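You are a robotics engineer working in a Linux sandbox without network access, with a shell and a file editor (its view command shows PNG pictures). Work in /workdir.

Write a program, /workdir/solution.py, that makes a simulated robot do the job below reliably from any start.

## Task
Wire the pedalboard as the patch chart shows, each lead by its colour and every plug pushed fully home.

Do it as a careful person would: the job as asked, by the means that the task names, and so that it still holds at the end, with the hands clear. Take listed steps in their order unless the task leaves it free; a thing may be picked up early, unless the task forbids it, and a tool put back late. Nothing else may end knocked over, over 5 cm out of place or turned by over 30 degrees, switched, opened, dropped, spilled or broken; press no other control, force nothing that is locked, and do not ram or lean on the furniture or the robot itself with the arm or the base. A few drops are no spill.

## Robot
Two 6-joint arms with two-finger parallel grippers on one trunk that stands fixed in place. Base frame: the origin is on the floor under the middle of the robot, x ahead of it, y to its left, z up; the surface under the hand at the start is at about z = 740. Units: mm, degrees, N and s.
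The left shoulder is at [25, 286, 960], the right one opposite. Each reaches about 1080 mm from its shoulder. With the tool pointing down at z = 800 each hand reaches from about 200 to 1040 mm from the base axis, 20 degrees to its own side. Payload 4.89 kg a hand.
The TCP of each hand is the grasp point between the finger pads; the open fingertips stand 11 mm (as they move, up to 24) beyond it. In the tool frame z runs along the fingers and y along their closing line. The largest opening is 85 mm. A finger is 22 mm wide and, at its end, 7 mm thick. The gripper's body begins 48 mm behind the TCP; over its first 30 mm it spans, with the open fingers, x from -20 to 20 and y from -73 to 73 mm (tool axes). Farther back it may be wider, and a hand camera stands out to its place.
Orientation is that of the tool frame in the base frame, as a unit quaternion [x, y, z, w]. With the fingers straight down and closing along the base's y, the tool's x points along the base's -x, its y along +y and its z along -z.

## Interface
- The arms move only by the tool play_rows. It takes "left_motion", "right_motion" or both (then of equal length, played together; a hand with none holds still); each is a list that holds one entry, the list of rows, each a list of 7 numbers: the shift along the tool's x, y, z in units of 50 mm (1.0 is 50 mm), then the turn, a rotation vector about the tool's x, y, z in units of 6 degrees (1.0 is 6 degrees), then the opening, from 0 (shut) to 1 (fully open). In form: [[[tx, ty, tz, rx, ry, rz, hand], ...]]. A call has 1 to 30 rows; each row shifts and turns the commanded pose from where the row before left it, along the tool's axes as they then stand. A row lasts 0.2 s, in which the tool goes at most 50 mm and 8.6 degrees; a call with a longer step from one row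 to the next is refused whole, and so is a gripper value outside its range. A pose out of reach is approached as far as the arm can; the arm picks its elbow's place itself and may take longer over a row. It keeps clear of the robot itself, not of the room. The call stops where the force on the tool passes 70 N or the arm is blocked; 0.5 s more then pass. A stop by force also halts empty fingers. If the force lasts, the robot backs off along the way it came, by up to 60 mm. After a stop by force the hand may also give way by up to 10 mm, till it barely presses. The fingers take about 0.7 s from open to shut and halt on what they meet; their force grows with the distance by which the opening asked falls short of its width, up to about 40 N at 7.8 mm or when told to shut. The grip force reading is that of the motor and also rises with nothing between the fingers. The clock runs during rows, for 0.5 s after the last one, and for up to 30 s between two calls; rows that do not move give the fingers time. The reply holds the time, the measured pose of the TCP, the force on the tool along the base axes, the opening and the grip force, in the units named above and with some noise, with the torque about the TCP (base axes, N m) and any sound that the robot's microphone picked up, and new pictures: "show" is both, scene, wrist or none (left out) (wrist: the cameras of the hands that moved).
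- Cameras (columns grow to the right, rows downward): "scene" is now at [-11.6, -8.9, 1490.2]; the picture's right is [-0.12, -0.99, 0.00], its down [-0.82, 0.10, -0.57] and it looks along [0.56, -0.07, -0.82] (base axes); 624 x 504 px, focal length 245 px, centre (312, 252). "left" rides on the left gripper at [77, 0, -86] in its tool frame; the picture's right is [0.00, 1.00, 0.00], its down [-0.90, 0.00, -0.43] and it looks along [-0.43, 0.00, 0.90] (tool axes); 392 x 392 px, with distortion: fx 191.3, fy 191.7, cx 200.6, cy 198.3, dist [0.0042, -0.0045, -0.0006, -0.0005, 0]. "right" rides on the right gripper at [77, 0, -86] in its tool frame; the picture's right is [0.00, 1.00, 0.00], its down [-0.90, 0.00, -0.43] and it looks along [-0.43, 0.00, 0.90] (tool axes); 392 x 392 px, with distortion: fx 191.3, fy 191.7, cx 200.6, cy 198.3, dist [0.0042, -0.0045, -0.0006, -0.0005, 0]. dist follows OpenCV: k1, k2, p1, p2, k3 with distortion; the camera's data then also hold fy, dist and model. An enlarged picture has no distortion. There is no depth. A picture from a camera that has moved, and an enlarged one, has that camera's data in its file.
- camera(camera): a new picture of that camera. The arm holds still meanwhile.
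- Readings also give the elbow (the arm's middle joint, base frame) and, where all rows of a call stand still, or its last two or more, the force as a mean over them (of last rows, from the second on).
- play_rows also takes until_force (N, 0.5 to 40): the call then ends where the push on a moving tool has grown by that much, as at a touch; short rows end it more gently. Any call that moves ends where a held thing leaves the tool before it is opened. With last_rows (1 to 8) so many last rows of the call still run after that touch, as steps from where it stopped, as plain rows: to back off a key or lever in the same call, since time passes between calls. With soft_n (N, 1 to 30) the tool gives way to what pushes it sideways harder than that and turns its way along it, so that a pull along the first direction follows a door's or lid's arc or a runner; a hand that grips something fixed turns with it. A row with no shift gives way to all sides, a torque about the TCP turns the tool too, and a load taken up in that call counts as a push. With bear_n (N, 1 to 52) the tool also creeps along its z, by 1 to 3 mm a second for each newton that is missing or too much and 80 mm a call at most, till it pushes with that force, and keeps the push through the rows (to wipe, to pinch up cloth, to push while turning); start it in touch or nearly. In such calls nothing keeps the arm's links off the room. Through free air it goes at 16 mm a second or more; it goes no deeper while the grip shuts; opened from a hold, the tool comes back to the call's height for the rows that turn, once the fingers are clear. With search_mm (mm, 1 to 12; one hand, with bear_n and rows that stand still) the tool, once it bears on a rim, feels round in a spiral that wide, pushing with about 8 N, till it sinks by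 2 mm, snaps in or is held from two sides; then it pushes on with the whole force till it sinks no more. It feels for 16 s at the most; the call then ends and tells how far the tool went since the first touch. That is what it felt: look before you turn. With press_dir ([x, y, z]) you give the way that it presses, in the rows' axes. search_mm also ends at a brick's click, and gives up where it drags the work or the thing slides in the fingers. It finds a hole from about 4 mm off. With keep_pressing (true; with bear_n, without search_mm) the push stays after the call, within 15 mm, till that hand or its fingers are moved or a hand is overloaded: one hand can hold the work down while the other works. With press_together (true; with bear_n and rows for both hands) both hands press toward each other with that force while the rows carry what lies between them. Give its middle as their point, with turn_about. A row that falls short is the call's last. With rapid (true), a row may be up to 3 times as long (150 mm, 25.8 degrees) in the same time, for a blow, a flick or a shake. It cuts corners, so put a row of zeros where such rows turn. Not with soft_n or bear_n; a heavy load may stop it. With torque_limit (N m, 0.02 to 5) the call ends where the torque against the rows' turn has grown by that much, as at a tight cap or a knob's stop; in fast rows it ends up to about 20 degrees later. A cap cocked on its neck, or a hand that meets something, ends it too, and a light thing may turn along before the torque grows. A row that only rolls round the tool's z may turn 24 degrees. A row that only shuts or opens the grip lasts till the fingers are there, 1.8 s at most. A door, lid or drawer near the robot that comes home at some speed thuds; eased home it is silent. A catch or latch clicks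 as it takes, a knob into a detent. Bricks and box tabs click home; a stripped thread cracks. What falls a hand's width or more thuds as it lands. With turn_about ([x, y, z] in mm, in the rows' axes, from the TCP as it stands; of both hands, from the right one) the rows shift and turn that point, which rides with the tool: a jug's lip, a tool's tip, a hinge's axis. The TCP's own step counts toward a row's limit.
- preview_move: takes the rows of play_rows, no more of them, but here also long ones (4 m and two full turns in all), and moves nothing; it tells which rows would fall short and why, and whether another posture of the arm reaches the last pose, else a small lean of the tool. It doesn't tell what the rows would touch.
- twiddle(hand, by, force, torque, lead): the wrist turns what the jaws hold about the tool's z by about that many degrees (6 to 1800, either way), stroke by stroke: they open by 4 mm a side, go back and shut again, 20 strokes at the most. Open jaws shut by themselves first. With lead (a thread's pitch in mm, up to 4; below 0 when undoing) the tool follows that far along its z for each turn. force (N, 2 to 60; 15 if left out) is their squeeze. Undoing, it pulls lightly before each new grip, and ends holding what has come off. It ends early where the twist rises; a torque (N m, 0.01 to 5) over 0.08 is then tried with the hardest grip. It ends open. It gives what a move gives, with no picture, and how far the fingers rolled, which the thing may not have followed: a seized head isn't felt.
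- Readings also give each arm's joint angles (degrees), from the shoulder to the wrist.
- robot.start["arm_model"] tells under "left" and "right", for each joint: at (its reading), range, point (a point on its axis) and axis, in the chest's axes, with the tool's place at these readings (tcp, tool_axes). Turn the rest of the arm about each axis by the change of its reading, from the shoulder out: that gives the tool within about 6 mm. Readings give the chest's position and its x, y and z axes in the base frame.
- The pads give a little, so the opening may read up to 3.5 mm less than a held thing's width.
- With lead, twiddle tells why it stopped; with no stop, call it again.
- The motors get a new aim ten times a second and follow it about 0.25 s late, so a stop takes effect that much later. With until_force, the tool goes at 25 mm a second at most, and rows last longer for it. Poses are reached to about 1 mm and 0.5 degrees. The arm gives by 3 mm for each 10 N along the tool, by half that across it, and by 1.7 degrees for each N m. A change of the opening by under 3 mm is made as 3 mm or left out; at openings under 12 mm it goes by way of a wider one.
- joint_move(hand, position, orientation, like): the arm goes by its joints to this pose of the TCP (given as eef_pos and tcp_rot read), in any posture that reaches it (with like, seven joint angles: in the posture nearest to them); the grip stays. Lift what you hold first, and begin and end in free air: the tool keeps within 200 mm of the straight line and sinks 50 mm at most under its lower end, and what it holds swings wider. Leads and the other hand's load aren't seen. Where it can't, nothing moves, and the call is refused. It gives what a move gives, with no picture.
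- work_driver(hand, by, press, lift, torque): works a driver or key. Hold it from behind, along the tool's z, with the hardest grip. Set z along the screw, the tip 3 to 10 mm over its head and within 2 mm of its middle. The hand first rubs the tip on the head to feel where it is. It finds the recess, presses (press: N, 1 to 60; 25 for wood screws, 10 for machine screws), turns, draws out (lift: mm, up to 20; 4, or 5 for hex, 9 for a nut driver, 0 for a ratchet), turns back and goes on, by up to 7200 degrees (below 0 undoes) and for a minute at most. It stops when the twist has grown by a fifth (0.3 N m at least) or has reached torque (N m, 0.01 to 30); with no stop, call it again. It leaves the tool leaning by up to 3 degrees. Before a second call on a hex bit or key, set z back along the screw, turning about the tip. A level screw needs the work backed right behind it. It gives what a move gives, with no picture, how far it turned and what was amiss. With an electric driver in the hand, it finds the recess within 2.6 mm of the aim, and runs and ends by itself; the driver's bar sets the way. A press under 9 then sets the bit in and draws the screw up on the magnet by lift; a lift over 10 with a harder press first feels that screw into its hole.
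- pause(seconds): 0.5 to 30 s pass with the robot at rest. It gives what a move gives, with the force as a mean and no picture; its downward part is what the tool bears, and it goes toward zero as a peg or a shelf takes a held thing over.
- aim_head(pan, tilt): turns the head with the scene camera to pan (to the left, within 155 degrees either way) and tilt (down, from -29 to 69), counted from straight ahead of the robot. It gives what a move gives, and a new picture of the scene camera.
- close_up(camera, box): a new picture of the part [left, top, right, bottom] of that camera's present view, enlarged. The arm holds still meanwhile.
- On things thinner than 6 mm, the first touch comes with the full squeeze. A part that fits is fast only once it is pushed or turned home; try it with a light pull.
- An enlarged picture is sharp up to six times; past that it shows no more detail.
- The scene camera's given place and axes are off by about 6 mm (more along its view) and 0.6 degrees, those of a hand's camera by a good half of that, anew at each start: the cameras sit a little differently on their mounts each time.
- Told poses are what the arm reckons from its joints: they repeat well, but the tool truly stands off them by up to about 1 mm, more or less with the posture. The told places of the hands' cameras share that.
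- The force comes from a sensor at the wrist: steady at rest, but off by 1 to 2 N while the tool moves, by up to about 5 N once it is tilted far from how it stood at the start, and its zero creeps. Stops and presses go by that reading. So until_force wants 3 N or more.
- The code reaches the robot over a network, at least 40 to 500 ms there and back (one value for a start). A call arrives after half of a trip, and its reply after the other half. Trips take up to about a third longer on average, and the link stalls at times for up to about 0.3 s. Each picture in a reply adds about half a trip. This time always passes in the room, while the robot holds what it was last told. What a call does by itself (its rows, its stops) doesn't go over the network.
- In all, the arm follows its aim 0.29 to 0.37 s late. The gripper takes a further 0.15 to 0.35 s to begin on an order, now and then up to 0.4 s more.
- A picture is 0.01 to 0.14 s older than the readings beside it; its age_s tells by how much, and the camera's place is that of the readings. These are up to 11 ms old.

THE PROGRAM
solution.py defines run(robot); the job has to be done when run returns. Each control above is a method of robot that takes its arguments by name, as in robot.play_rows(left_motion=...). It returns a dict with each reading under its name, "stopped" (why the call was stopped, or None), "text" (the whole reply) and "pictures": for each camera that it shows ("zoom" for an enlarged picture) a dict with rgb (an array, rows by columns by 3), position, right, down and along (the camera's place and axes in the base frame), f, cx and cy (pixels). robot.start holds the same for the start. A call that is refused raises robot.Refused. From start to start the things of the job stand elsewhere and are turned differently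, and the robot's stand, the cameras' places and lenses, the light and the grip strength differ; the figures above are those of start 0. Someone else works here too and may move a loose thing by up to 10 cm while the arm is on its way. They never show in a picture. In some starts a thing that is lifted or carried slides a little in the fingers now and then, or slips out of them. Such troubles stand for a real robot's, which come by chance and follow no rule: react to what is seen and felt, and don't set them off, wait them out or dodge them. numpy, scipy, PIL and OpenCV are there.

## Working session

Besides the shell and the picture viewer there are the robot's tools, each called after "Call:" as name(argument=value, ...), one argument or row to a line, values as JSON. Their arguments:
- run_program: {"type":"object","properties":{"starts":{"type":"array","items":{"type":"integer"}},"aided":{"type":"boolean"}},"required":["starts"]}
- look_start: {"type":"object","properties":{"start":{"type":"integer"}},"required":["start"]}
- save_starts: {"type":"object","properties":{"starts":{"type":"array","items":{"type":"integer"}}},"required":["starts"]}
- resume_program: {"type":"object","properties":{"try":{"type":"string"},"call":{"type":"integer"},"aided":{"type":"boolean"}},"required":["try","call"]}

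Start 0 reads:
t: 0.0
left_eef_pos: [626.8, 134.5, 1043.2]
left_tcp_rot: [0.001, 1.0, 0.0, 0.001]
left_wrist_force: [0.0, 0.0, 0.0]
left_moment: [0.0, 0.0, 0.0]
left_finger_gap: 85.2
left_grasp_force: 0.0
left_joint angles: [14.5, 18.6, 0.0, 82.9, 101.5, 90.0, 14.5]
left_elbow: [190.0, 379.2, 1362.9]
right_eef_pos: [594.4, -284.9, 1031.4]
right_tcp_rot: [-0.001, 1.0, 0.0, 0.0]
right_wrist_force: [0.0, 0.0, 0.0]
right_moment: [0.0, 0.0, 0.0]
right_finger_gap: 85.2
right_grasp_force: 0.1
right_joint angles: [0.1, 7.8, 0.0, 98.1, 106.0, 90.0, -0.1]
right_elbow: [118.1, -412.8, 1381.0]
chest position: [0.1, 0.0, 959.9]
chest axes: [[1.0, -0.0002, 0.0], [0.0002, 1.0, 0.0], [0.0, 0.0, 1.0]]
head pan, tilt: [-6.8, 55.4]
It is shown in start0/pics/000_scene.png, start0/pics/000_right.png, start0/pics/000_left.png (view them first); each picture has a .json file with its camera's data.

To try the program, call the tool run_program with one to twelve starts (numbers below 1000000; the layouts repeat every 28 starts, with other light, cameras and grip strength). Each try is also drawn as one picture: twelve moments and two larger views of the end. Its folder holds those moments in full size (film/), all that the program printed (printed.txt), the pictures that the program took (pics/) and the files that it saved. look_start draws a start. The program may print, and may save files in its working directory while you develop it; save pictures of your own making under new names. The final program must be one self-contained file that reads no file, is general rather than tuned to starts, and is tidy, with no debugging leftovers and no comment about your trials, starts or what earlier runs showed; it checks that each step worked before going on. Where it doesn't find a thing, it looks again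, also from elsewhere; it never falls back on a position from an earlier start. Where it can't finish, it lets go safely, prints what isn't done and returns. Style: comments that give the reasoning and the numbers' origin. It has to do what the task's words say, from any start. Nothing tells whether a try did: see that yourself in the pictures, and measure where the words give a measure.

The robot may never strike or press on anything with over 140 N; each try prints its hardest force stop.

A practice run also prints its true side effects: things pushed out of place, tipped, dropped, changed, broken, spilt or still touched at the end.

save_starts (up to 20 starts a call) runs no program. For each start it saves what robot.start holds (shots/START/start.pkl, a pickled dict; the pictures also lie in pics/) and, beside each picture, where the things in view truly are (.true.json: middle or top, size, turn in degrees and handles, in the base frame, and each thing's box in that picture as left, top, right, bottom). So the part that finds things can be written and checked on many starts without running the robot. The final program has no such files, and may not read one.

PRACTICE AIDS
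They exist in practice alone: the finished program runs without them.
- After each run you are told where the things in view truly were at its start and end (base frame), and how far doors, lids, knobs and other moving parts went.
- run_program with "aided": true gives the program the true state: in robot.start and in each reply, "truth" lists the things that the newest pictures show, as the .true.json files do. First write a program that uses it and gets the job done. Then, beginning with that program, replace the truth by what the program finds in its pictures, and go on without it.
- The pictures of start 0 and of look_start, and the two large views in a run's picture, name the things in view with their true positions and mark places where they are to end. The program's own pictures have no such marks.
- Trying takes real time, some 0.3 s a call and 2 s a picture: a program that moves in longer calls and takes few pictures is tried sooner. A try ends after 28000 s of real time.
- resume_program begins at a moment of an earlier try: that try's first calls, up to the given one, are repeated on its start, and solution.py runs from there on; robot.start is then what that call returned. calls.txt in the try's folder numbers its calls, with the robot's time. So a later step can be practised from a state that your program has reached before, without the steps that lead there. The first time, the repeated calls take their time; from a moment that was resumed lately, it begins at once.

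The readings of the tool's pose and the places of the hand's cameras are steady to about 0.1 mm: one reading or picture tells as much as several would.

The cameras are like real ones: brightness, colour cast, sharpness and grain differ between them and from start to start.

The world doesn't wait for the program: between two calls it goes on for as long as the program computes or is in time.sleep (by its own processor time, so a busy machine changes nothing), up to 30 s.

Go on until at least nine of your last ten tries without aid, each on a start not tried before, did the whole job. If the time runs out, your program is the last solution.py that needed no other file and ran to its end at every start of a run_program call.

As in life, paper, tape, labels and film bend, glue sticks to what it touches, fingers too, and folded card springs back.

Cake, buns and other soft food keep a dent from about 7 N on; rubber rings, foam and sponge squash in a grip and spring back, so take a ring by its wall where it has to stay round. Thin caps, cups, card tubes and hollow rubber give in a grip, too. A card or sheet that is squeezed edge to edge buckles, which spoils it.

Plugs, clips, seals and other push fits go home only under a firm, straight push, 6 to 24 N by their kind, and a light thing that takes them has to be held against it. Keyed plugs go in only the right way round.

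```bash
cd /workdir; ls -laR . | head -50; cat start0/pics/*.json; nproc; free -g; python3 -V; python3 -c "import cv2, numpy, scipy; print(cv2.__version__, numpy.__version__, scipy.__version__)"
```

```text
.:
total 16
drwxr-xr-x  4 agent agent 4096 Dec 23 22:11 .
drwxr-xr-x 22 root  root  4096 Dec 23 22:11 ..
drwxr-xr-x  2 agent agent 4096 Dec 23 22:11 pics
drwxr-xr-x  3 agent agent 4096 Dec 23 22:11 start0

./pics:
total 8
drwxr-xr-x 2 agent agent 4096 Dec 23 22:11 .
drwxr-xr-x 4 agent agent 4096 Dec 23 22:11 ..

./start0:
total 12
drwxr-xr-x 3 agent agent 4096 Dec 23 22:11 .
drwxr-xr-x 4 agent agent 4096 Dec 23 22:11 ..
drwxr-xr-x 2 agent agent 4096 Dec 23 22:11 pics

./start0/pics:
total 976
drwxr-xr-x 2 agent agent   4096 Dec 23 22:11 .
drwxr-xr-x 3 agent agent   4096 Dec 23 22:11 ..
-rw-r--r-- 1 agent agent    275 Jan  1  1970 000_left.json
-rw-r--r-- 1 agent agent 254291 Jan  1  1970 000_left.png
-rw-r--r-- 1 agent agent    275 Jan  1  1970 000_right.json
-rw-r--r-- 1 agent agent 252425 Jan  1  1970 000_right.png
-rw-r--r-- 1 agent agent    195 Jan  1  1970 000_scene.json
-rw-r--r-- 1 agent agent 463141 Jan  1  1970 000_scene.png
{"position": [549.1, 135.4, 1130.7], "right": [0.0012, 1.0, -0.0013], "down": [0.9022, -0.0005, 0.4313], "along": [0.4313, -0.0016, -0.9022], "f": 191.3, "cx": 200.6, "cy": 198.3, "fy": 191.7, "dist": [0.0042, -0.0045, -0.0006, -0.0005, 0], "model": "radial", "age_s": 0.098}{"position": [518.6, -285.6, 1117.4], "right": [-0.0026, 1.0, -0.0008], "down": [0.9029, 0.0028, 0.4297], "along": [0.4297, 0.0005, -0.9029], "f": 191.3, "cx": 200.6, "cy": 198.3, "fy": 191.7, "dist": [0.0042, -0.0045, -0.0006, -0.0005, 0], "model": "radial", "age_s": 0.102}{"position": [-11.6, -8.9, 1490.2], "right": [-0.1185, -0.993, 0.0], "down": [-0.8175, 0.0976,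 -0.5676], "along": [0.5636, -0.0673, -0.8233], "f": 245.1, "cx": 312.0, "cy": 252.0, "age_s": 0.087}2
               total        used        free      shared  buff/cache   available
Mem:               3           0           3           0           0           3
Swap:              0           0           0
Python 3.13.15
4.12.0 2.3.5 1.16.1
```

View /workdir/start0/pics/000_scene.png

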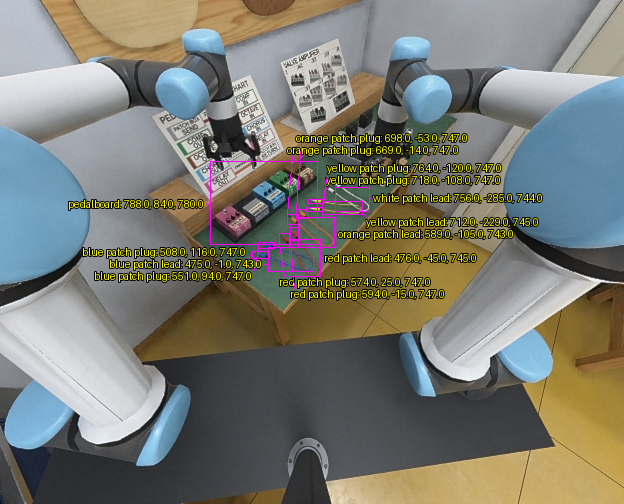

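View /workdir/start0/pics/000_right.png

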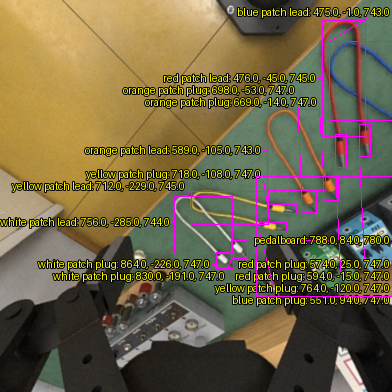

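View /workdir/start0/pics/000_left.png

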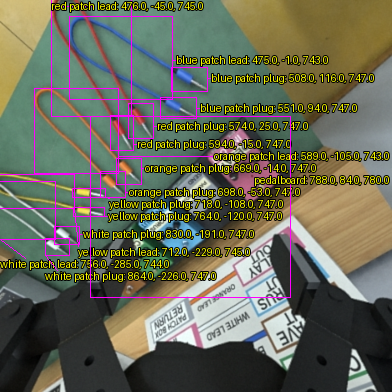

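Call:
save_starts(
  starts=[0,1,2,3,4,5,6,7,8,9,10,11,12,13],
)

```text
shots/0: start.pkl, pics/000_scene.true.json, pics/000_right.true.json, pics/000_left.true.json
shots/1: start.pkl, pics/000_scene.true.json, pics/000_right.true.json, pics/000_left.true.json
shots/2: start.pkl, pics/000_scene.true.json, pics/000_right.true.json, pics/000_left.true.json
shots/3: start.pkl, pics/000_scene.true.json, pics/000_right.true.json, pics/000_left.true.json
shots/4: start.pkl, pics/000_scene.true.json, pics/000_right.true.json, pics/000_left.true.json
shots/5: start.pkl, pics/000_scene.true.json, pics/000_right.true.json, pics/000_left.true.json
shots/6: start.pkl, pics/000_scene.true.json, pics/000_right.true.json, pics/000_left.true.json
shots/7: start.pkl, pics/000_scene.true.json, pics/000_right.true.json, pics/000_left.true.json
shots/8: start.pkl, pics/000_scene.true.json, pics/000_right.true.json, pics/000_left.true.json
shots/9: start.pkl, pics/000_scene.true.json, pics/000_right.true.json, pics/000_left.true.json
shots/10: start.pkl, pics/000_scene.true.json, pics/000_right.true.json, pics/000_left.true.json
shots/11: start.pkl, pics/000_scene.true.json, pics/000_right.true.json, pics/000_left.true.json
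shots/12: start.pkl, pics/000_scene.true.json, pics/000_right.true.json, pics/000_left.true.json
shots/13: start.pkl, pics/000_scene.true.json, pics/000_right.true.json, pics/000_left.true.json
```

Call:
look_start(
  start=1,
)

```text
t: 0.0
left_eef_pos: [553.1, 93.4, 1013.5]
left_tcp_rot: [-0.001, 1.0, 0.0, 0.0]
left_wrist_force: [0.0, 0.0, 0.0]
left_moment: [0.0, 0.0, 0.0]
left_finger_gap: 85.0
left_grasp_force: 0.1
left_joint angles: [20.4, 13.9, 0.0, 93.5, 107.4, 90.0, 20.5]
left_elbow: [153.1, 378.1, 1373.0]
right_eef_pos: [482.2, -371.5, 1111.4]
right_tcp_rot: [0.0, 1.0, 0.0, 0.001]
right_wrist_force: [0.0, 0.0, 0.0]
right_moment: [0.0, 0.0, 0.0]
right_finger_gap: 85.0
right_grasp_force: 0.1
right_joint angles: [-11.8, -12.0, 0.0, 105.2, 93.3, 89.9, -11.8]
right_elbow: [-25.1, -395.0, 1375.9]
chest position: [-0.0, -0.2, 960.0]
chest axes: [[1.0, -0.0002, 0.0], [0.0002, 1.0, 0.0], [0.0, 0.0, 1.0]]
head pan, tilt: [-7.5, 52.2]
pictures: runs/002_start1/pics/000_scene.png, runs/002_start1/pics/000_right.png, runs/002_start1/pics/000_left.png
```

Call:
save_starts(
  starts=[14,15,16,17,18,19,20,21,22,23,24,25,26,27],
)

```text
shots/14: start.pkl, pics/000_scene.true.json, pics/000_right.true.json, pics/000_left.true.json
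shots/15: start.pkl, pics/000_scene.true.json, pics/000_right.true.json, pics/000_left.true.json
shots/16: start.pkl, pics/000_scene.true.json, pics/000_right.true.json, pics/000_left.true.json
shots/17: start.pkl, pics/000_scene.true.json, pics/000_right.true.json, pics/000_left.true.json
shots/18: start.pkl, pics/000_scene.true.json, pics/000_right.true.json, pics/000_left.true.json
shots/19: start.pkl, pics/000_scene.true.json, pics/000_right.true.json, pics/000_left.true.json
shots/20: start.pkl, pics/000_scene.true.json, pics/000_right.true.json, pics/000_left.true.json
shots/21: start.pkl, pics/000_scene.true.json, pics/000_right.true.json, pics/000_left.true.json
shots/22: start.pkl, pics/000_scene.true.json, pics/000_right.true.json, pics/000_left.true.json
shots/23: start.pkl, pics/000_scene.true.json, pics/000_right.true.json, pics/000_left.true.json
shots/24: start.pkl, pics/000_scene.true.json, pics/000_right.true.json, pics/000_left.true.json
shots/25: start.pkl, pics/000_scene.true.json, pics/000_right.true.json, pics/000_left.true.json
shots/26: start.pkl, pics/000_scene.true.json, pics/000_right.true.json, pics/000_left.true.json
shots/27: start.pkl, pics/000_scene.true.json, pics/000_right.true.json, pics/000_left.true.json
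```

```bash
cd /workdir; ls -R shots/0; for c in scene left right; do cat shots/0/pics/000_$c.true.json; echo; done; python3 -c "
import pickle
d=pickle.load(open('shots/0/start.pkl','rb'))
for k,v in d.items():
    if k=='pictures':
        for c,p in v.items(): print(c,{a:(b if a!='rgb' else b.shape) for a,b in p.items()})
    else: print(k,':',v)
"
```

```text
shots/0:
pics
start.pkl

shots/0/pics:
000_left.json
000_left.png
000_left.true.json
000_right.json
000_right.png
000_right.true.json
000_scene.json
000_scene.png
000_scene.true.json
{"time_s": 0.0, "things": [{"name": "red patch lead", "centre": [476.0, -45.0, 745.0], "corners": [[403.0, -57.0, 746.0], [416.0, -89.0, 743.0], [566.0, -28.0, 747.0], [547.0, 9.0, 748.0]], "top_z": 748.0, "box": [289, 239, 320, 276]}, {"name": "red patch plug", "centre": [574.0, 25.0, 747.0], "size": [14.0, 14.0, 66.0], "yaw": -61.0, "tilt": 88, "foot_top_z": [738.0, 756.0], "box": [279, 233, 289, 244]}, {"name": "red patch plug", "centre": [594.0, -15.0, 747.0], "size": [14.0, 14.0, 66.0], "yaw": -66.0, "tilt": 90, "foot_top_z": [739.0, 755.0], "box": [290, 227, 299, 240]}, {"name": "yellow patch lead", "centre": [712.0, -229.0, 745.0], "corners": [[711.0, -139.0, 747.0], [678.0, -292.0, 749.0], [713.0, -302.0, 745.0], [755.0, -150.0, 747.0]], "top_z": 749.0, "box": [322, 201, 362, 214]}, {"name": "yellow patch plug", "centre": [718.0, -108.0, 747.0], "size": [14.0, 14.0, 66.0], "yaw": -12.0, "tilt": 90, "foot_top_z": [739.0, 755.0], "box": [306, 207, 322, 211]}, {"name": "yellow patch plug", "centre": [764.0, -120.0, 747.0], "size": [14.0, 14.0, 66.0], "yaw": -16.0, "tilt": 90, "foot_top_z": [739.0, 755.0], "box": [308, 199, 323, 203]}, {"name": "blue patch lead", "centre": [475.0, -1.0, 743.0], "corners": [[494.0, 88.0, 747.0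], [427.0, -55.0, 742.0], [460.0, -70.0, 742.0], [537.0, 66.0, 747.0]], "top_z": 747.0, "box": [268, 247, 313, 271]}, {"name": "blue patch plug", "centre": [508.0, 116.0, 747.0], "size": [14.0, 14.0, 66.0], "yaw": -27.0, "tilt": 90, "foot_top_z": [740.0, 754.0], "box": [252, 251, 269, 258]}, {"name": "blue patch plug", "centre": [551.0, 94.0, 747.0], "size": [14.0, 14.0, 66.0], "yaw": -27.0, "tilt": 90, "foot_top_z": [740.0, 754.0], "box": [258, 242, 274, 248]}, {"name": "white patch lead", "centre": [756.0, -285.0, 744.0], "corners": [[689.0, -317.0, 743.0], [711.0, -342.0, 742.0], [840.0, -246.0, 747.0], [806.0, -211.0, 747.0]], "top_z": 747.0, "box": [335, 187, 369, 211]}, {"name": "white patch plug", "centre": [830.0, -191.0, 747.0], "size": [14.0, 14.0, 66.0], "yaw": -51.0, "tilt": 90, "foot_top_z": [740.0, 754.0]}, {"name": "white patch plug", "centre": [864.0, -226.0, 747.0], "size": [14.0, 14.0, 66.0], "yaw": -50.0, "tilt": 90, "foot_top_z": [740.0, 754.0]}, {"name": "orange patch lead", "centre": [589.0, -105.0, 743.0], "corners": [[522.0, -131.0, 742.0], [544.0, -162.0, 742.0], [673.0, -71.0, 747.0], [645.0, -33.0, 747.0]], "top_z": 747.0, "box": [298, 217, 334, 247]}, {"name": "orange patch plug", "centre": [669.0, -14.0, 747.0], "size": [14.0, 14.0, 66.0], "yaw": -53.0, "tilt": 90, "foot_top_z": [740.0, 754.0], "box": [287, 214, 298, 224]}, {"name": "orange patch plug", "centre": [698.0, -53.0, 747.0], "size": [14.0, 14.0, 66.0], "yaw": -53.0, "tilt": 90, "foot_top_z": [740.0, 754.0], "box": [296, 209, 307, 218]}, {"name": "pedalboard", "centre": [788.0, 84.0, 780.0], "size": [490.0, 150.0, 80.0], "yaw": -46.0, "tilt": 0, "foot_top_z": [740.0, 820.0], "box": [210, 161, 317, 244]}]}
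{"time_s": 0.0, "things": [{"name": "red patch lead", "centre": [476.0, -45.0, 745.0], "corners": [[403.0, -57.0, 746.0], [416.0, -89.0, 743.0], [566.0, -28.0, 747.0], [547.0, 9.0, 748.0]], "top_z": 748.0, "box": [51, -6, 131, 116]}, {"name": "red patch plug", "centre": [574.0, 25.0, 747.0], "size": [14.0, 14.0, 66.0], "yaw": -61.0, "tilt": 88, "foot_top_z": [738.0, 756.0], "box": [128, 103, 153, 138]}, {"name": "red patch plug", "centre": [594.0, -15.0, 747.0], "size": [14.0, 14.0, 66.0], "yaw": -66.0, "tilt": 90, "foot_top_z": [739.0, 755.0], "box": [110, 115, 133, 150]}, {"name": "yellow patch lead", "centre": [712.0, -229.0, 745.0], "corners": [[711.0, -139.0, 747.0], [678.0, -292.0, 749.0], [713.0, -302.0, 745.0], [755.0, -150.0, 747.0]], "top_z": 749.0, "box": [-4, 174, 74, 208]}, {"name": "yellow patch plug", "centre": [718.0, -108.0, 747.0], "size": [14.0, 14.0, 66.0], "yaw": -12.0, "tilt": 90, "foot_top_z": [739.0, 755.0], "box": [72, 188, 105, 197]}, {"name": "yellow patch plug", "centre": [764.0, -120.0, 747.0], "size": [14.0, 14.0, 66.0], "yaw": -16.0, "tilt": 90, "foot_top_z": [739.0, 755.0], "box": [73, 207, 104, 216]}, {"name": "blue patch lead", "centre": [475.0, -1.0, 743.0], "corners": [[494.0, 88.0, 747.0], [427.0, -55.0, 742.0], [460.0, -70.0, 742.0], [537.0, 66.0, 747.0]], "top_z": 747.0, "box": [69, 16, 172, 99]}, {"name": "blue patch plug", "centre": [508.0, 116.0, 747.0], "size": [14.0, 14.0, 66.0], "yaw": -27.0, "tilt": 90, "foot_top_z": [740.0, 754.0], "box": [171, 67, 207, 91]}, {"name": "blue patch plug", "centre": [551.0, 94.0, 747.0], "size": [14.0, 14.0, 66.0], "yaw": -27.0, "tilt": 90, "foot_top_z": [740.0, 754.0], "box": [160, 97, 196, 118]}, {"name": "white patch lead", "centre": [756.0, -285.0, 744.0], "corners": [[689.0, -317.0, 743.0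], [711.0, -342.0, 742.0], [840.0, -246.0, 747.0], [806.0, -211.0, 747.0]], "top_z": 747.0, "box": [-4, 181, 55, 239]}, {"name": "white patch plug", "centre": [830.0, -191.0, 747.0], "size": [14.0, 14.0, 66.0], "yaw": -51.0, "tilt": 90, "foot_top_z": [740.0, 754.0], "box": [54, 226, 79, 244]}, {"name": "white patch plug", "centre": [864.0, -226.0, 747.0], "size": [14.0, 14.0, 66.0], "yaw": -50.0, "tilt": 90, "foot_top_z": [740.0, 754.0], "box": [45, 238, 69, 255]}, {"name": "orange patch lead", "centre": [589.0, -105.0, 743.0], "corners": [[522.0, -131.0, 742.0], [544.0, -162.0, 742.0], [673.0, -71.0, 747.0], [645.0, -33.0, 747.0]], "top_z": 747.0, "box": [34, 88, 118, 173]}, {"name": "orange patch plug", "centre": [669.0, -14.0, 747.0], "size": [14.0, 14.0, 66.0], "yaw": -53.0, "tilt": 90, "foot_top_z": [740.0, 754.0], "box": [116, 158, 141, 184]}, {"name": "orange patch plug", "centre": [698.0, -53.0, 747.0], "size": [14.0, 14.0, 66.0], "yaw": -53.0, "tilt": 90, "foot_top_z": [740.0, 754.0], "box": [100, 171, 125, 197]}, {"name": "pedalboard", "centre": [788.0, 84.0, 780.0], "size": [490.0, 150.0, 80.0], "yaw": -46.0, "tilt": 0, "foot_top_z": [740.0, 820.0], "box": [90, 116, 290, 297]}]}
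{"time_s": 0.0, "things": [{"name": "red patch lead", "centre": [476.0, -45.0, 745.0], "corners": [[403.0, -57.0, 746.0], [416.0, -89.0, 743.0], [566.0, -28.0, 747.0], [547.0, 9.0, 748.0]], "top_z": 748.0, "box": [322, 20, 365, 136]}, {"name": "red patch plug", "centre": [574.0, 25.0, 747.0], "size": [14.0, 14.0, 66.0], "yaw": -61.0, "tilt": 88, "foot_top_z": [738.0, 756.0], "box": [359, 124, 370, 156]}, {"name": "red patch plug", "centre": [594.0, -15.0, 747.0], "size": [14.0, 14.0, 66.0], "yaw": -66.0, "tilt": 90, "foot_top_z": [739.0, 755.0], "box": [335, 134, 346, 167]}, {"name": "yellow patch lead", "centre": [712.0, -229.0, 745.0], "corners": [[711.0, -139.0, 747.0], [678.0, -292.0, 749.0], [713.0, -302.0, 745.0], [755.0, -150.0, 747.0]], "top_z": 749.0, "box": [191, 191, 268, 224]}, {"name": "yellow patch plug", "centre": [718.0, -108.0, 747.0], "size": [14.0, 14.0, 66.0], "yaw": -12.0, "tilt": 90, "foot_top_z": [739.0, 755.0], "box": [267, 204, 296, 213]}, {"name": "yellow patch plug", "centre": [764.0, -120.0, 747.0], "size": [14.0, 14.0, 66.0], "yaw": -16.0, "tilt": 90, "foot_top_z": [739.0, 755.0], "box": [259, 222, 286, 231]}, {"name": "blue patch lead", "centre": [475.0, -1.0, 743.0], "corners": [[494.0, 88.0, 747.0], [427.0, -55.0, 742.0], [460.0, -70.0, 742.0], [537.0, 66.0, 747.0]], "top_z": 747.0, "box": [329, 41, 404, 120]}, {"name": "blue patch plug", "centre": [508.0, 116.0, 747.0], "size": [14.0, 14.0, 66.0], "yaw": -27.0, "tilt": 90, "foot_top_z": [740.0, 754.0]}, {"name": "blue patch plug", "centre": [551.0, 94.0, 747.0], "size": [14.0, 14.0, 66.0], "yaw": -27.0, "tilt": 90, "foot_top_z": [740.0, 754.0], "box": [394, 118, 404, 131]}, {"name": "white patch lead", "centre": [756.0, -285.0, 744.0], "corners": [[689.0, -317.0, 743.0], [711.0, -342.0, 742.0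], [840.0, -246.0, 747.0], [806.0, -211.0, 747.0]], "top_z": 747.0, "box": [174, 196, 232, 253]}, {"name": "white patch plug", "centre": [830.0, -191.0, 747.0], "size": [14.0, 14.0, 66.0], "yaw": -51.0, "tilt": 90, "foot_top_z": [740.0, 754.0], "box": [231, 240, 247, 258]}, {"name": "white patch plug", "centre": [864.0, -226.0, 747.0], "size": [14.0, 14.0, 66.0], "yaw": -50.0, "tilt": 90, "foot_top_z": [740.0, 754.0], "box": [216, 252, 233, 268]}, {"name": "orange patch lead", "centre": [589.0, -105.0, 743.0], "corners": [[522.0, -131.0, 742.0], [544.0, -162.0, 742.0], [673.0, -71.0, 747.0], [645.0, -33.0, 747.0]], "top_z": 747.0, "box": [267, 109, 325, 190]}, {"name": "orange patch plug", "centre": [669.0, -14.0, 747.0], "size": [14.0, 14.0, 66.0], "yaw": -53.0, "tilt": 90, "foot_top_z": [740.0, 754.0], "box": [323, 176, 338, 200]}, {"name": "orange patch plug", "centre": [698.0, -53.0, 747.0], "size": [14.0, 14.0, 66.0], "yaw": -53.0, "tilt": 90, "foot_top_z": [740.0, 754.0], "box": [301, 189, 316, 212]}, {"name": "pedalboard", "centre": [788.0, 84.0, 780.0], "size": [490.0, 150.0, 80.0], "yaw": -46.0, "tilt": 0, "foot_top_z": [740.0, 820.0], "box": [256, 176, 404, 296]}]}
stopped : None
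text : t: 0.0
left_eef_pos: [626.8, 134.5, 1043.2]
left_tcp_rot: [0.001, 1.0, 0.0, 0.001]
left_wrist_force: [0.0, 0.0, 0.0]
left_moment: [0.0, 0.0, 0.0]
left_finger_gap: 85.2
left_grasp_force: 0.0
left_joint angles: [14.5, 18.6, 0.0, 82.9, 101.5, 90.0, 14.5]
left_elbow: [190.0, 379.2, 1362.9]
right_eef_pos: [594.4, -284.9, 1031.4]
right_tcp_rot: [-0.001, 1.0, 0.0, 0.0]
right_wrist_force: [0.0, 0.0, 0.0]
right_moment: [0.0, 0.0, 0.0]
right_finger_gap: 85.2
right_grasp_force: 0.1
right_joint angles: [0.1, 7.8, 0.0, 98.1, 106.0, 90.0, -0.1]
right_elbow: [118.1, -412.8, 1381.0]
chest position: [0.1, 0.0, 959.9]
chest axes: [[1.0, -0.0002, 0.0], [0.0002, 1.0, 0.0], [0.0, 0.0, 1.0]]
head pan, tilt: [-6.8, 55.4]
t : 0.0
left_eef_pos : [626.8, 134.5, 1043.2]
left_tcp_rot : [0.001, 1.0, 0.0, 0.001]
left_wrist_force : [0.0, 0.0, 0.0]
left_moment : [0.0, 0.0, 0.0]
left_finger_gap : 85.2
left_grasp_force : 0.0
left_joint angles : [14.5, 18.6, 0.0, 82.9, 101.5, 90.0, 14.5]
left_elbow : [190.0, 379.2, 1362.9]
right_eef_pos : [594.4, -284.9, 1031.4]
right_tcp_rot : [-0.001, 1.0, 0.0, 0.0]
right_wrist_force : [0.0, 0.0, 0.0]
right_moment : [0.0, 0.0, 0.0]
right_finger_gap : 85.2
right_grasp_force : 0.1
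right_joint angles : [0.1, 7.8, 0.0, 98.1, 106.0, 90.0, -0.1]
right_elbow : [118.1, -412.8, 1381.0]
chest position : [0.1, 0.0, 959.9]
chest axes : [[1.0, -0.0002, 0.0], [0.0002, 1.0, 0.0], [0.0, 0.0, 1.0]]
head pan, tilt : [-6.8, 55.4]
scene {'position': array([ -11.6,   -8.9, 1490.2]), 'right': array([-0.1185, -0.993 ,  0.    ]), 'down': array([-0.8175,  0.0976, -0.5676]), 'along': array([ 0.5636, -0.0673, -0.8233]), 'f': 245.1, 'cx': 312.0, 'cy': 252.0, 'age_s': 0.087, 'rgb': (504, 624, 3)}
right {'position': array([ 518.6, -285.6, 1117.4]), 'right': array([-2.6e-03,  1.0e+00, -8.0e-04]), 'down': array([0.9029, 0.0028, 0.4297]), 'along': array([ 4.297e-01,  5.000e-04, -9.029e-01]), 'f': 191.3, 'cx': 200.6, 'cy': 198.3, 'fy': 191.7, 'dist': array([ 0.0042, -0.0045, -0.0006, -0.0005,  0.    ]), 'model': 'radial', 'age_s': 0.102, 'rgb': (392, 392, 3)}
left {'position': array([ 549.1,  135.4, 1130.7]), 'right': array([ 0.0012,  1.    , -0.0013]), 'down': array([ 9.022e-01, -5.000e-04,  4.313e-01]), 'along': array([ 0.4313, -0.0016, -0.9022]), 'f': 191.3, 'cx': 200.6, 'cy': 198.3, 'fy': 191.7, 'dist': array([ 0.0042, -0.0045, -0.0006, -0.0005,  0.    ]), 'model': 'radial', 'age_s': 0.098, 'rgb': (392, 392, 3)}
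arm_model : {'left': {'at': [14.53, 18.6, 0.0, 82.86, 101.54, 90.04, 14.49], 'range': [[-170.0, 170.0], [-95.0, 112.0], [0.0, 0.0], [2.0, 164.0], [-66.0, 273.0], [-170.0, 170.0], [-175.0, 175.0]], 'point': [[60.0, 420.0, 0.0], [25.4, 286.4, 0.0], [25.4, 286.4, 0.0], [189.5, 379.2, 402.8], [561.4, 282.8, 324.9], [529.5, 159.9, 324.9], [626.5, 134.8, 225.1]], 'axis': [[0.0, 0.0, -1.0], [0.2509, 0.968, 0.0], [0.0, 0.0, 0.0], [0.2509, 0.968, 0.0], [-0.2509, -0.968, 0.0], [0.968, -0.2509, 0.0015], [-0.0016, -0.0002, 1.0]], 'slides': [False, False, False, False, False, False, False], 'tcp': [626.7, 134.9, 83.0], 'tool_axes': [[-1.0, 0.0008, -0.0016], [0.0008, 1.0, 0.0002], [0.0016, 0.0002, -1.0]]}, 'right': {'at': [0.1, 7.81, 0.0, 98.14, 105.97, 89.96, -0.05], 'range': [[-170.0, 170.0], [-95.0, 112.0], [0.0, 0.0], [2.0, 164.0], [-66.0, 273.0], [-170.0, 170.0], [-175.0, 175.0]], 'point': [[60.0, -420.0, 0.0], [59.8, -282.0, 0.0], [59.8, -282.0, 0.0], [117.7, -412.9, 421.1], [494.6, -412.3, 313.4], [494.4, -285.3, 313.4], [594.4, -285.0, 213.4]], 'axis': [[0.0, 0.0, 1.0], [-0.0017, 1.0, 0.0], [0.0, 0.0, 0.0], [-0.0017, 1.0, 0.0], [0.0017, -1.0, 0.0], [-1.0, -0.0017, -0.0003], [0.0003, 0.0008, -1.0]], 'slides': [False, False, False, False, False, False, False], 'tcp': [594.5, -284.9, 71.3], 'tool_axes': [[-1.0, -0.0027, -0.0003], [-0.0027, 1.0, 0.0008], [0.0003, 0.0008, -1.0]]}}
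```

View /workdir/runs/002_start1/pics/000_scene.png

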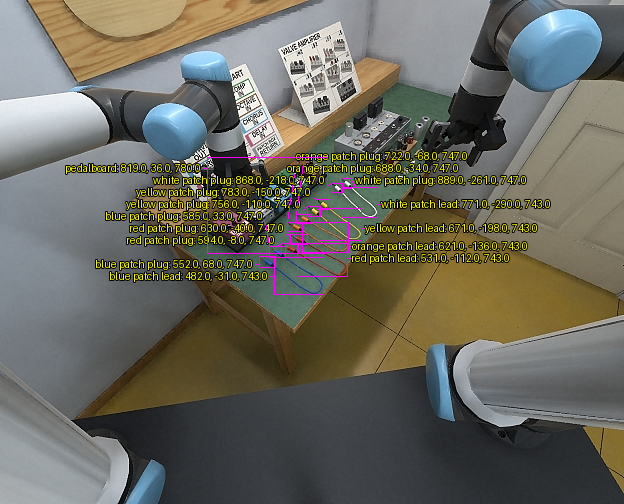

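```bash
cd /workdir; mkdir -p dev; cat > dev/overview.py <<'E'
import pickle, json, numpy as np, cv2
ims=[]
for s in range(28):
    d=pickle.load(open(f'shots/{s}/start.pkl','rb'))
    th={}
    for c in ('scene','left','right'):
        for t in json.load(open(f'shots/{s}/pics/000_{c}.true.json'))['things']:
            th[(t['name'],tuple(t['centre']))]=t
    pb=[t for t in th.values() if t['name']=='pedalboard']
    print(s,'board',[(t['centre'],t['yaw'],t['size']) for t in pb],'head',d['head pan, tilt'],'L',d['left_eef_pos'],'R',d['right_eef_pos'])
    if pb:
        c=np.array(pb[0]['centre'][:2]); a=np.radians(pb[0]['yaw']); R=np.array([[np.cos(a),np.sin(a)],[-np.sin(a),np.cos(a)]])
        L=[(t['name'].split()[0],(R@(np.array(t['centre'][:2])-c)).round().astype(int).tolist(),round(t['yaw']-pb[0]['yaw']),t['centre'][2]) for t in th.values() if 'plug' in t['name']]
        L.sort(key=lambda x:x[1][0])
        print('   ',L)
        print('   other',set(t['name'] for t in th.values() if 'patch' not in t['name']))
    im=d['pictures']['scene']['rgb'][20:340,130:490].copy()
    cv2.putText(im,str(s),(5,20),0,0.7,(255,0,0),2)
    ims.append(im)
for k in range(2):
    sub=ims[k*14:(k+1)*14]+[np.zeros_like(ims[0])]
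    cv2.imwrite(f'dev/ov{k}.png',np.vstack([np.hstack(sub[i*5:(i+1)*5]) for i in range(3)])[:,:,::-1])
E
python3 dev/overview.py
```

```text
0 board [([788.0, 84.0, 780.0], -46.0, [490.0, 150.0, 80.0])] head [-6.8, 55.4] L [626.8, 134.5, 1043.2] R [594.4, -284.9, 1031.4]
    [('blue', [-218, -179], 19, 747.0), ('blue', [-172, -164], 19, 747.0), ('red', [-106, -195], -15, 747.0), ('red', [-64, -208], -20, 747.0), ('orange', [-12, -154], -7, 747.0), ('orange', [36, -160], -7, 747.0), ('yellow', [89, -184], 34, 747.0), ('yellow', [130, -159], 30, 747.0), ('white', [227, -161], -5, 747.0), ('white', [276, -161], -4, 747.0)]
   other {'pedalboard'}
1 board [([819.0, 36.0, 780.0], -46.0, [490.0, 150.0, 80.0])] head [-7.5, 52.2] L [553.1, 93.4, 1013.5] R [482.2, -371.5, 1111.4]
    [('blue', [-208, -170], -1, 747.0), ('blue', [-160, -170], -1, 747.0), ('red', [-125, -192], 4, 747.0), ('red', [-77, -189], 4, 747.0), ('orange', [-41, -143], 1, 747.0), ('orange', [7, -142], 1, 747.0), ('yellow', [61, -147], -10, 747.0), ('yellow', [109, -155], -10, 747.0), ('white', [217, -141], -19, 747.0), ('white', [262, -156], -19, 747.0)]
   other {'pedalboard'}
2 board [] head [0.5, 48.0] L [576.0, 195.1, 1109.9] R [646.7, -401.5, 1110.1]
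3 board [([858.0, -8.0, 780.0], -45.0, [490.0, 150.0, 80.0])] head [-17.5, 44.5] L [556.0, 65.5, 1039.9] R [582.9, -440.0, 1076.8]
    [('blue', [-240, -124], -8, 747.0), ('blue', [-192, -132], -8, 747.0), ('red', [-150, -171], -16, 747.0), ('red', [-104, -185], -16, 747.0), ('orange', [-60, -161], -8, 747.0), ('orange', [-12, -168], -8, 747.0), ('yellow', [50, -145], 18, 747.0), ('yellow', [96, -130], 18, 747.0), ('white', [158, -199], 23, 747.0), ('white', [202, -181], 23, 747.0)]
   other {'pedalboard'}
4 board [([844.0, 82.0, 780.0], -46.0, [490.0, 150.0, 80.0])] head [-20.3, 42.6] L [669.3, 215.2, 1021.4] R [636.5, -307.9, 1099.8]
    [('blue', [-200, -165], 14, 747.0), ('blue', [-154, -153], 14, 747.0), ('red', [-106, -192], 10, 747.0), ('red', [-59, -183], 10, 747.0), ('orange', [11, -143], 2, 747.0), ('orange', [58, -141], 2, 747.0), ('yellow', [91, -131], 4, 747.0), ('yellow', [139, -127], 4, 747.0), ('white', [190, -178], 20, 747.0), ('white', [236, -162], 20, 747.0)]
   other {'pedalboard'}
5 board [] head [-4.3, 52.8] L [640.2, 247.4, 1078.4] R [509.9, -232.9, 1060.8]
6 board [] head [-10.1, 49.2] L [545.6, 132.4, 1032.6] R [658.3, -466.7, 1040.1]
7 board [] head [-1.1, 49.5] L [638.5, 185.0, 1079.8] R [634.3, -397.5, 1056.2]
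8 board [([864.0, 213.0, 780.0], -46.0, [490.0, 150.0, 80.0])] head [11.4, 41.5] L [622.3, 335.8, 1088.3] R [637.2, -301.7, 1034.0]
    [('blue', [-200, -187], -7, 747.0), ('blue', [-152, -193], -7, 747.0), ('red', [-87, -142], 0, 747.0), ('red', [-39, -141], 0, 747.0), ('orange', [14, -174], 3, 747.0), ('orange', [62, -172], 3, 747.0), ('yellow', [113, -181], -8, 747.0), ('yellow', [160, -188], -8, 747.0), ('white', [231, -174], 11, 747.0), ('white', [277, -165], 11, 747.0)]
   other {'pedalboard'}
9 board [([734.0, 55.0, 780.0], -43.0, [490.0, 150.0, 80.0])] head [-10.5, 53.3] L [552.9, 90.0, 1094.8] R [529.4, -358.6, 1003.0]
    [('blue', [-192, -165], -7, 747.0), ('blue', [-145, -170], -7, 747.0), ('red', [-102, -154], 10, 747.0), ('red', [-55, -145], 10, 747.0), ('orange', [12, -165], 17, 747.0), ('orange', [38, -155], 21, 747.0), ('yellow', [103, -147], -3, 747.0), ('yellow', [150, -154], -9, 747.0), ('white', [199, -187], -14, 747.0), ('white', [245, -198], -14, 747.0)]
   other {'pedalboard'}
10 board [([859.0, 145.0, 780.0], -47.0, [490.0, 150.0, 80.0])] head [-6.9, 50.0] L [617.8, 260.9, 1043.3] R [607.3, -242.5, 1093.1]
    [('blue', [-176, -204], -5, 747.0), ('blue', [-128, -208], -5, 747.0), ('red', [-94, -149], -3, 747.0), ('red', [-46, -152], -3, 747.0), ('orange', [28, -137], 1, 747.0), ('orange', [76, -136], 1, 747.0), ('yellow', [146, -181], 57, 747.0), ('yellow', [162, -149], 56, 747.0), ('white', [252, -135], -42, 747.0), ('white', [277, -180], -39, 747.0)]
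   other {'pedalboard'}
11 board [([815.0, -28.0, 780.0], -47.0, [490.0, 150.0, 80.0])] head [-16.0, 51.2] L [559.4, 38.1, 1057.1] R [630.8, -495.6, 1087.5]
    [('blue', [-198, -216], -25, 747.0), ('blue', [-154, -236], -25, 747.0), ('red', [-120, -141], -1, 747.0), ('red', [-71, -143], -1, 747.0), ('orange', [-2, -151], 14, 747.0), ('orange', [45, -140], 14, 747.0), ('yellow', [95, -154], 10, 747.0), ('yellow', [141, -142], 12, 747.0), ('white', [194, -136], -23, 747.0), ('white', [232, -152], -24, 747.0)]
   other {'pedalboard'}
12 board [([850.0, 86.0, 780.0], -47.0, [490.0, 150.0, 80.0])] head [4.0, 47.4] L [532.2, 176.0, 1028.3] R [537.6, -338.0, 1079.4]
    [('blue', [-321, -73], 14, 747.0), ('blue', [-274, -63], 14, 747.0), ('red', [-154, -150], -9, 747.0), ('red', [-106, -158], -9, 747.0), ('orange', [-66, -160], 0, 747.0), ('orange', [-18, -160], 0, 747.0), ('yellow', [40, -187], 26, 747.0), ('yellow', [81, -167], 22, 747.0), ('white', [201, -152], 160, 747.0), ('white', [244, -193], 120, 748.0)]
   other {'pedalboard'}
13 board [([828.0, 36.0, 780.0], -44.0, [490.0, 150.0, 80.0])] head [-9.3, 50.0] L [591.3, 136.7, 1103.4] R [536.6, -389.8, 1051.8]
    [('blue', [-231, -140], -4, 747.0), ('blue', [-183, -143], -4, 747.0), ('red', [-104, -136], -9, 747.0), ('red', [-56, -143], -9, 747.0), ('orange', [-10, -128], -15, 747.0), ('orange', [36, -140], -15, 747.0), ('yellow', [95, -165], -8, 747.0), ('yellow', [143, -172], -8, 747.0), ('white', [201, -187], -15, 747.0), ('white', [248, -200], -15, 747.0)]
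   other {'pedalboard'}
14 board [([801.0, 65.0, 780.0], -44.0, [490.0, 150.0, 80.0])] head [-2.7, 51.4] L [522.5, 203.8, 1054.9] R [589.4, -344.6, 1089.8]
    [('blue', [-280, -145], -4, 747.0), ('blue', [-232, -149], -4, 747.0), ('red', [-156, -137], -15, 747.0), ('red', [-109, -149], -15, 747.0), ('orange', [-65, -176], -3, 747.0), ('orange', [-18, -179], -3, 747.0), ('yellow', [56, -128], -1, 747.0), ('yellow', [104, -129], -1, 747.0), ('white', [137, -139], -2, 747.0), ('white', [184, -140], -2, 747.0)]
   other {'pedalboard'}
15 board [] head [-6.1, 50.8] L [553.0, 91.3, 1112.0] R [590.4, -430.3, 1042.3]
16 board [([848.0, 13.0, 780.0], -43.0, [490.0, 150.0, 80.0])] head [-22.5, 56.8] L [642.0, 77.9, 1007.0] R [625.3, -451.2, 1008.2]
    [('blue', [-258, -142], -4, 747.0), ('blue', [-210, -145], -4, 747.0), ('red', [-99, -143], 3, 747.0), ('red', [-52, -141], 3, 747.0), ('orange', [-17, -144], -7, 747.0), ('orange', [31, -150], -7, 747.0), ('yellow', [78, -145], -6, 747.0), ('yellow', [126, -149], -6, 747.0), ('white', [170, -197], 0, 747.0), ('white', [217, -197], 0, 747.0)]
   other {'pedalboard'}
17 board [([804.0, 59.0, 780.0], -42.0, [490.0, 150.0, 80.0])] head [-11.6, 50.0] L [552.3, 96.0, 1024.9] R [625.6, -341.8, 1032.9]
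    [('blue', [-215, -208], 18, 747.0), ('blue', [-169, -194], 18, 747.0), ('red', [-108, -170], 9, 747.0), ('red', [-61, -162], 9, 747.0), ('orange', [3, -156], -6, 747.0), ('orange', [51, -161], -6, 747.0), ('yellow', [102, -157], 14, 747.0), ('yellow', [149, -146], 14, 747.0), ('white', [209, -201], 7, 747.0), ('white', [257, -195], 7, 747.0)]
   other {'pedalboard'}
18 board [] head [7.1, 43.0] L [531.7, 177.5, 1094.6] R [630.8, -237.7, 1101.2]
19 board [] head [-8.7, 51.9] L [531.4, 178.2, 1106.7] R [597.5, -353.2, 1009.2]
20 board [] head [-12.1, 52.9] L [554.0, 87.4, 1090.9] R [579.5, -316.6, 1054.7]
21 board [([789.0, 0.0, 780.0], -44.0, [490.0, 150.0, 80.0])] head [-15.2, 52.5] L [550.4, 105.6, 1104.1] R [490.1, -407.4, 1084.4]
    [('blue', [-250, -162], -2, 747.0), ('blue', [-201, -163], -2, 747.0), ('red', [-142, -172], 7, 747.0), ('red', [-94, -167], 8, 747.0), ('orange', [-48, -163], -4, 747.0), ('orange', [-4, -165], -9, 747.0), ('yellow', [59, -185], 21, 747.0), ('yellow', [102, -167], 22, 747.0), ('white', [164, -150], -15, 747.0), ('white', [207, -164], -18, 747.0)]
   other {'pedalboard'}
22 board [([822.0, -30.0, 780.0], -47.0, [490.0, 150.0, 80.0])] head [-10.5, 48.9] L [557.5, 58.2, 1054.9] R [504.8, -451.8, 1108.9]
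    [('blue', [-228, -205], 27, 747.0), ('blue', [-195, -189], 32, 747.0), ('red', [-108, -154], 211, 747.0), ('red', [-60, -145], 176, 748.0), ('orange', [-31, -169], 0, 747.0), ('orange', [17, -169], 0, 747.0), ('yellow', [119, -179], 211, 747.0), ('yellow', [144, -171], 187, 748.0), ('white', [191, -172], 168, 749.0), ('white', [218, -178], 142, 747.0)]
   other {'pedalboard'}
23 board [] head [-12.5, 52.2] L [550.0, 108.3, 1112.5] R [470.3, -378.3, 1011.9]
24 board [([764.0, 85.0, 780.0], -46.0, [490.0, 150.0, 80.0])] head [-3.5, 52.9] L [545.0, 129.7, 1046.1] R [617.1, -384.4, 1091.2]
    [('blue', [-222, -139], -22, 747.0), ('blue', [-177, -157], -22, 747.0), ('red', [-114, -160], -2, 747.0), ('red', [-66, -161], -2, 747.0), ('orange', [4, -129], -5, 747.0), ('orange', [51, -133], -5, 747.0), ('yellow', [91, -172], -8, 747.0), ('yellow', [139, -179], -8, 747.0), ('white', [234, -126], -5, 747.0), ('white', [282, -130], -5, 747.0)]
   other {'pedalboard'}
25 board [] head [-9.3, 49.7] L [531.6, 177.7, 1095.5] R [589.5, -370.0, 1072.7]
26 board [] head [-6.0, 51.4] L [608.1, 136.3, 1036.6] R [700.1, -383.2, 1029.6]
27 board [] head [0.6, 50.7] L [544.5, 238.7, 1077.6] R [616.0, -249.5, 1048.2]
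```

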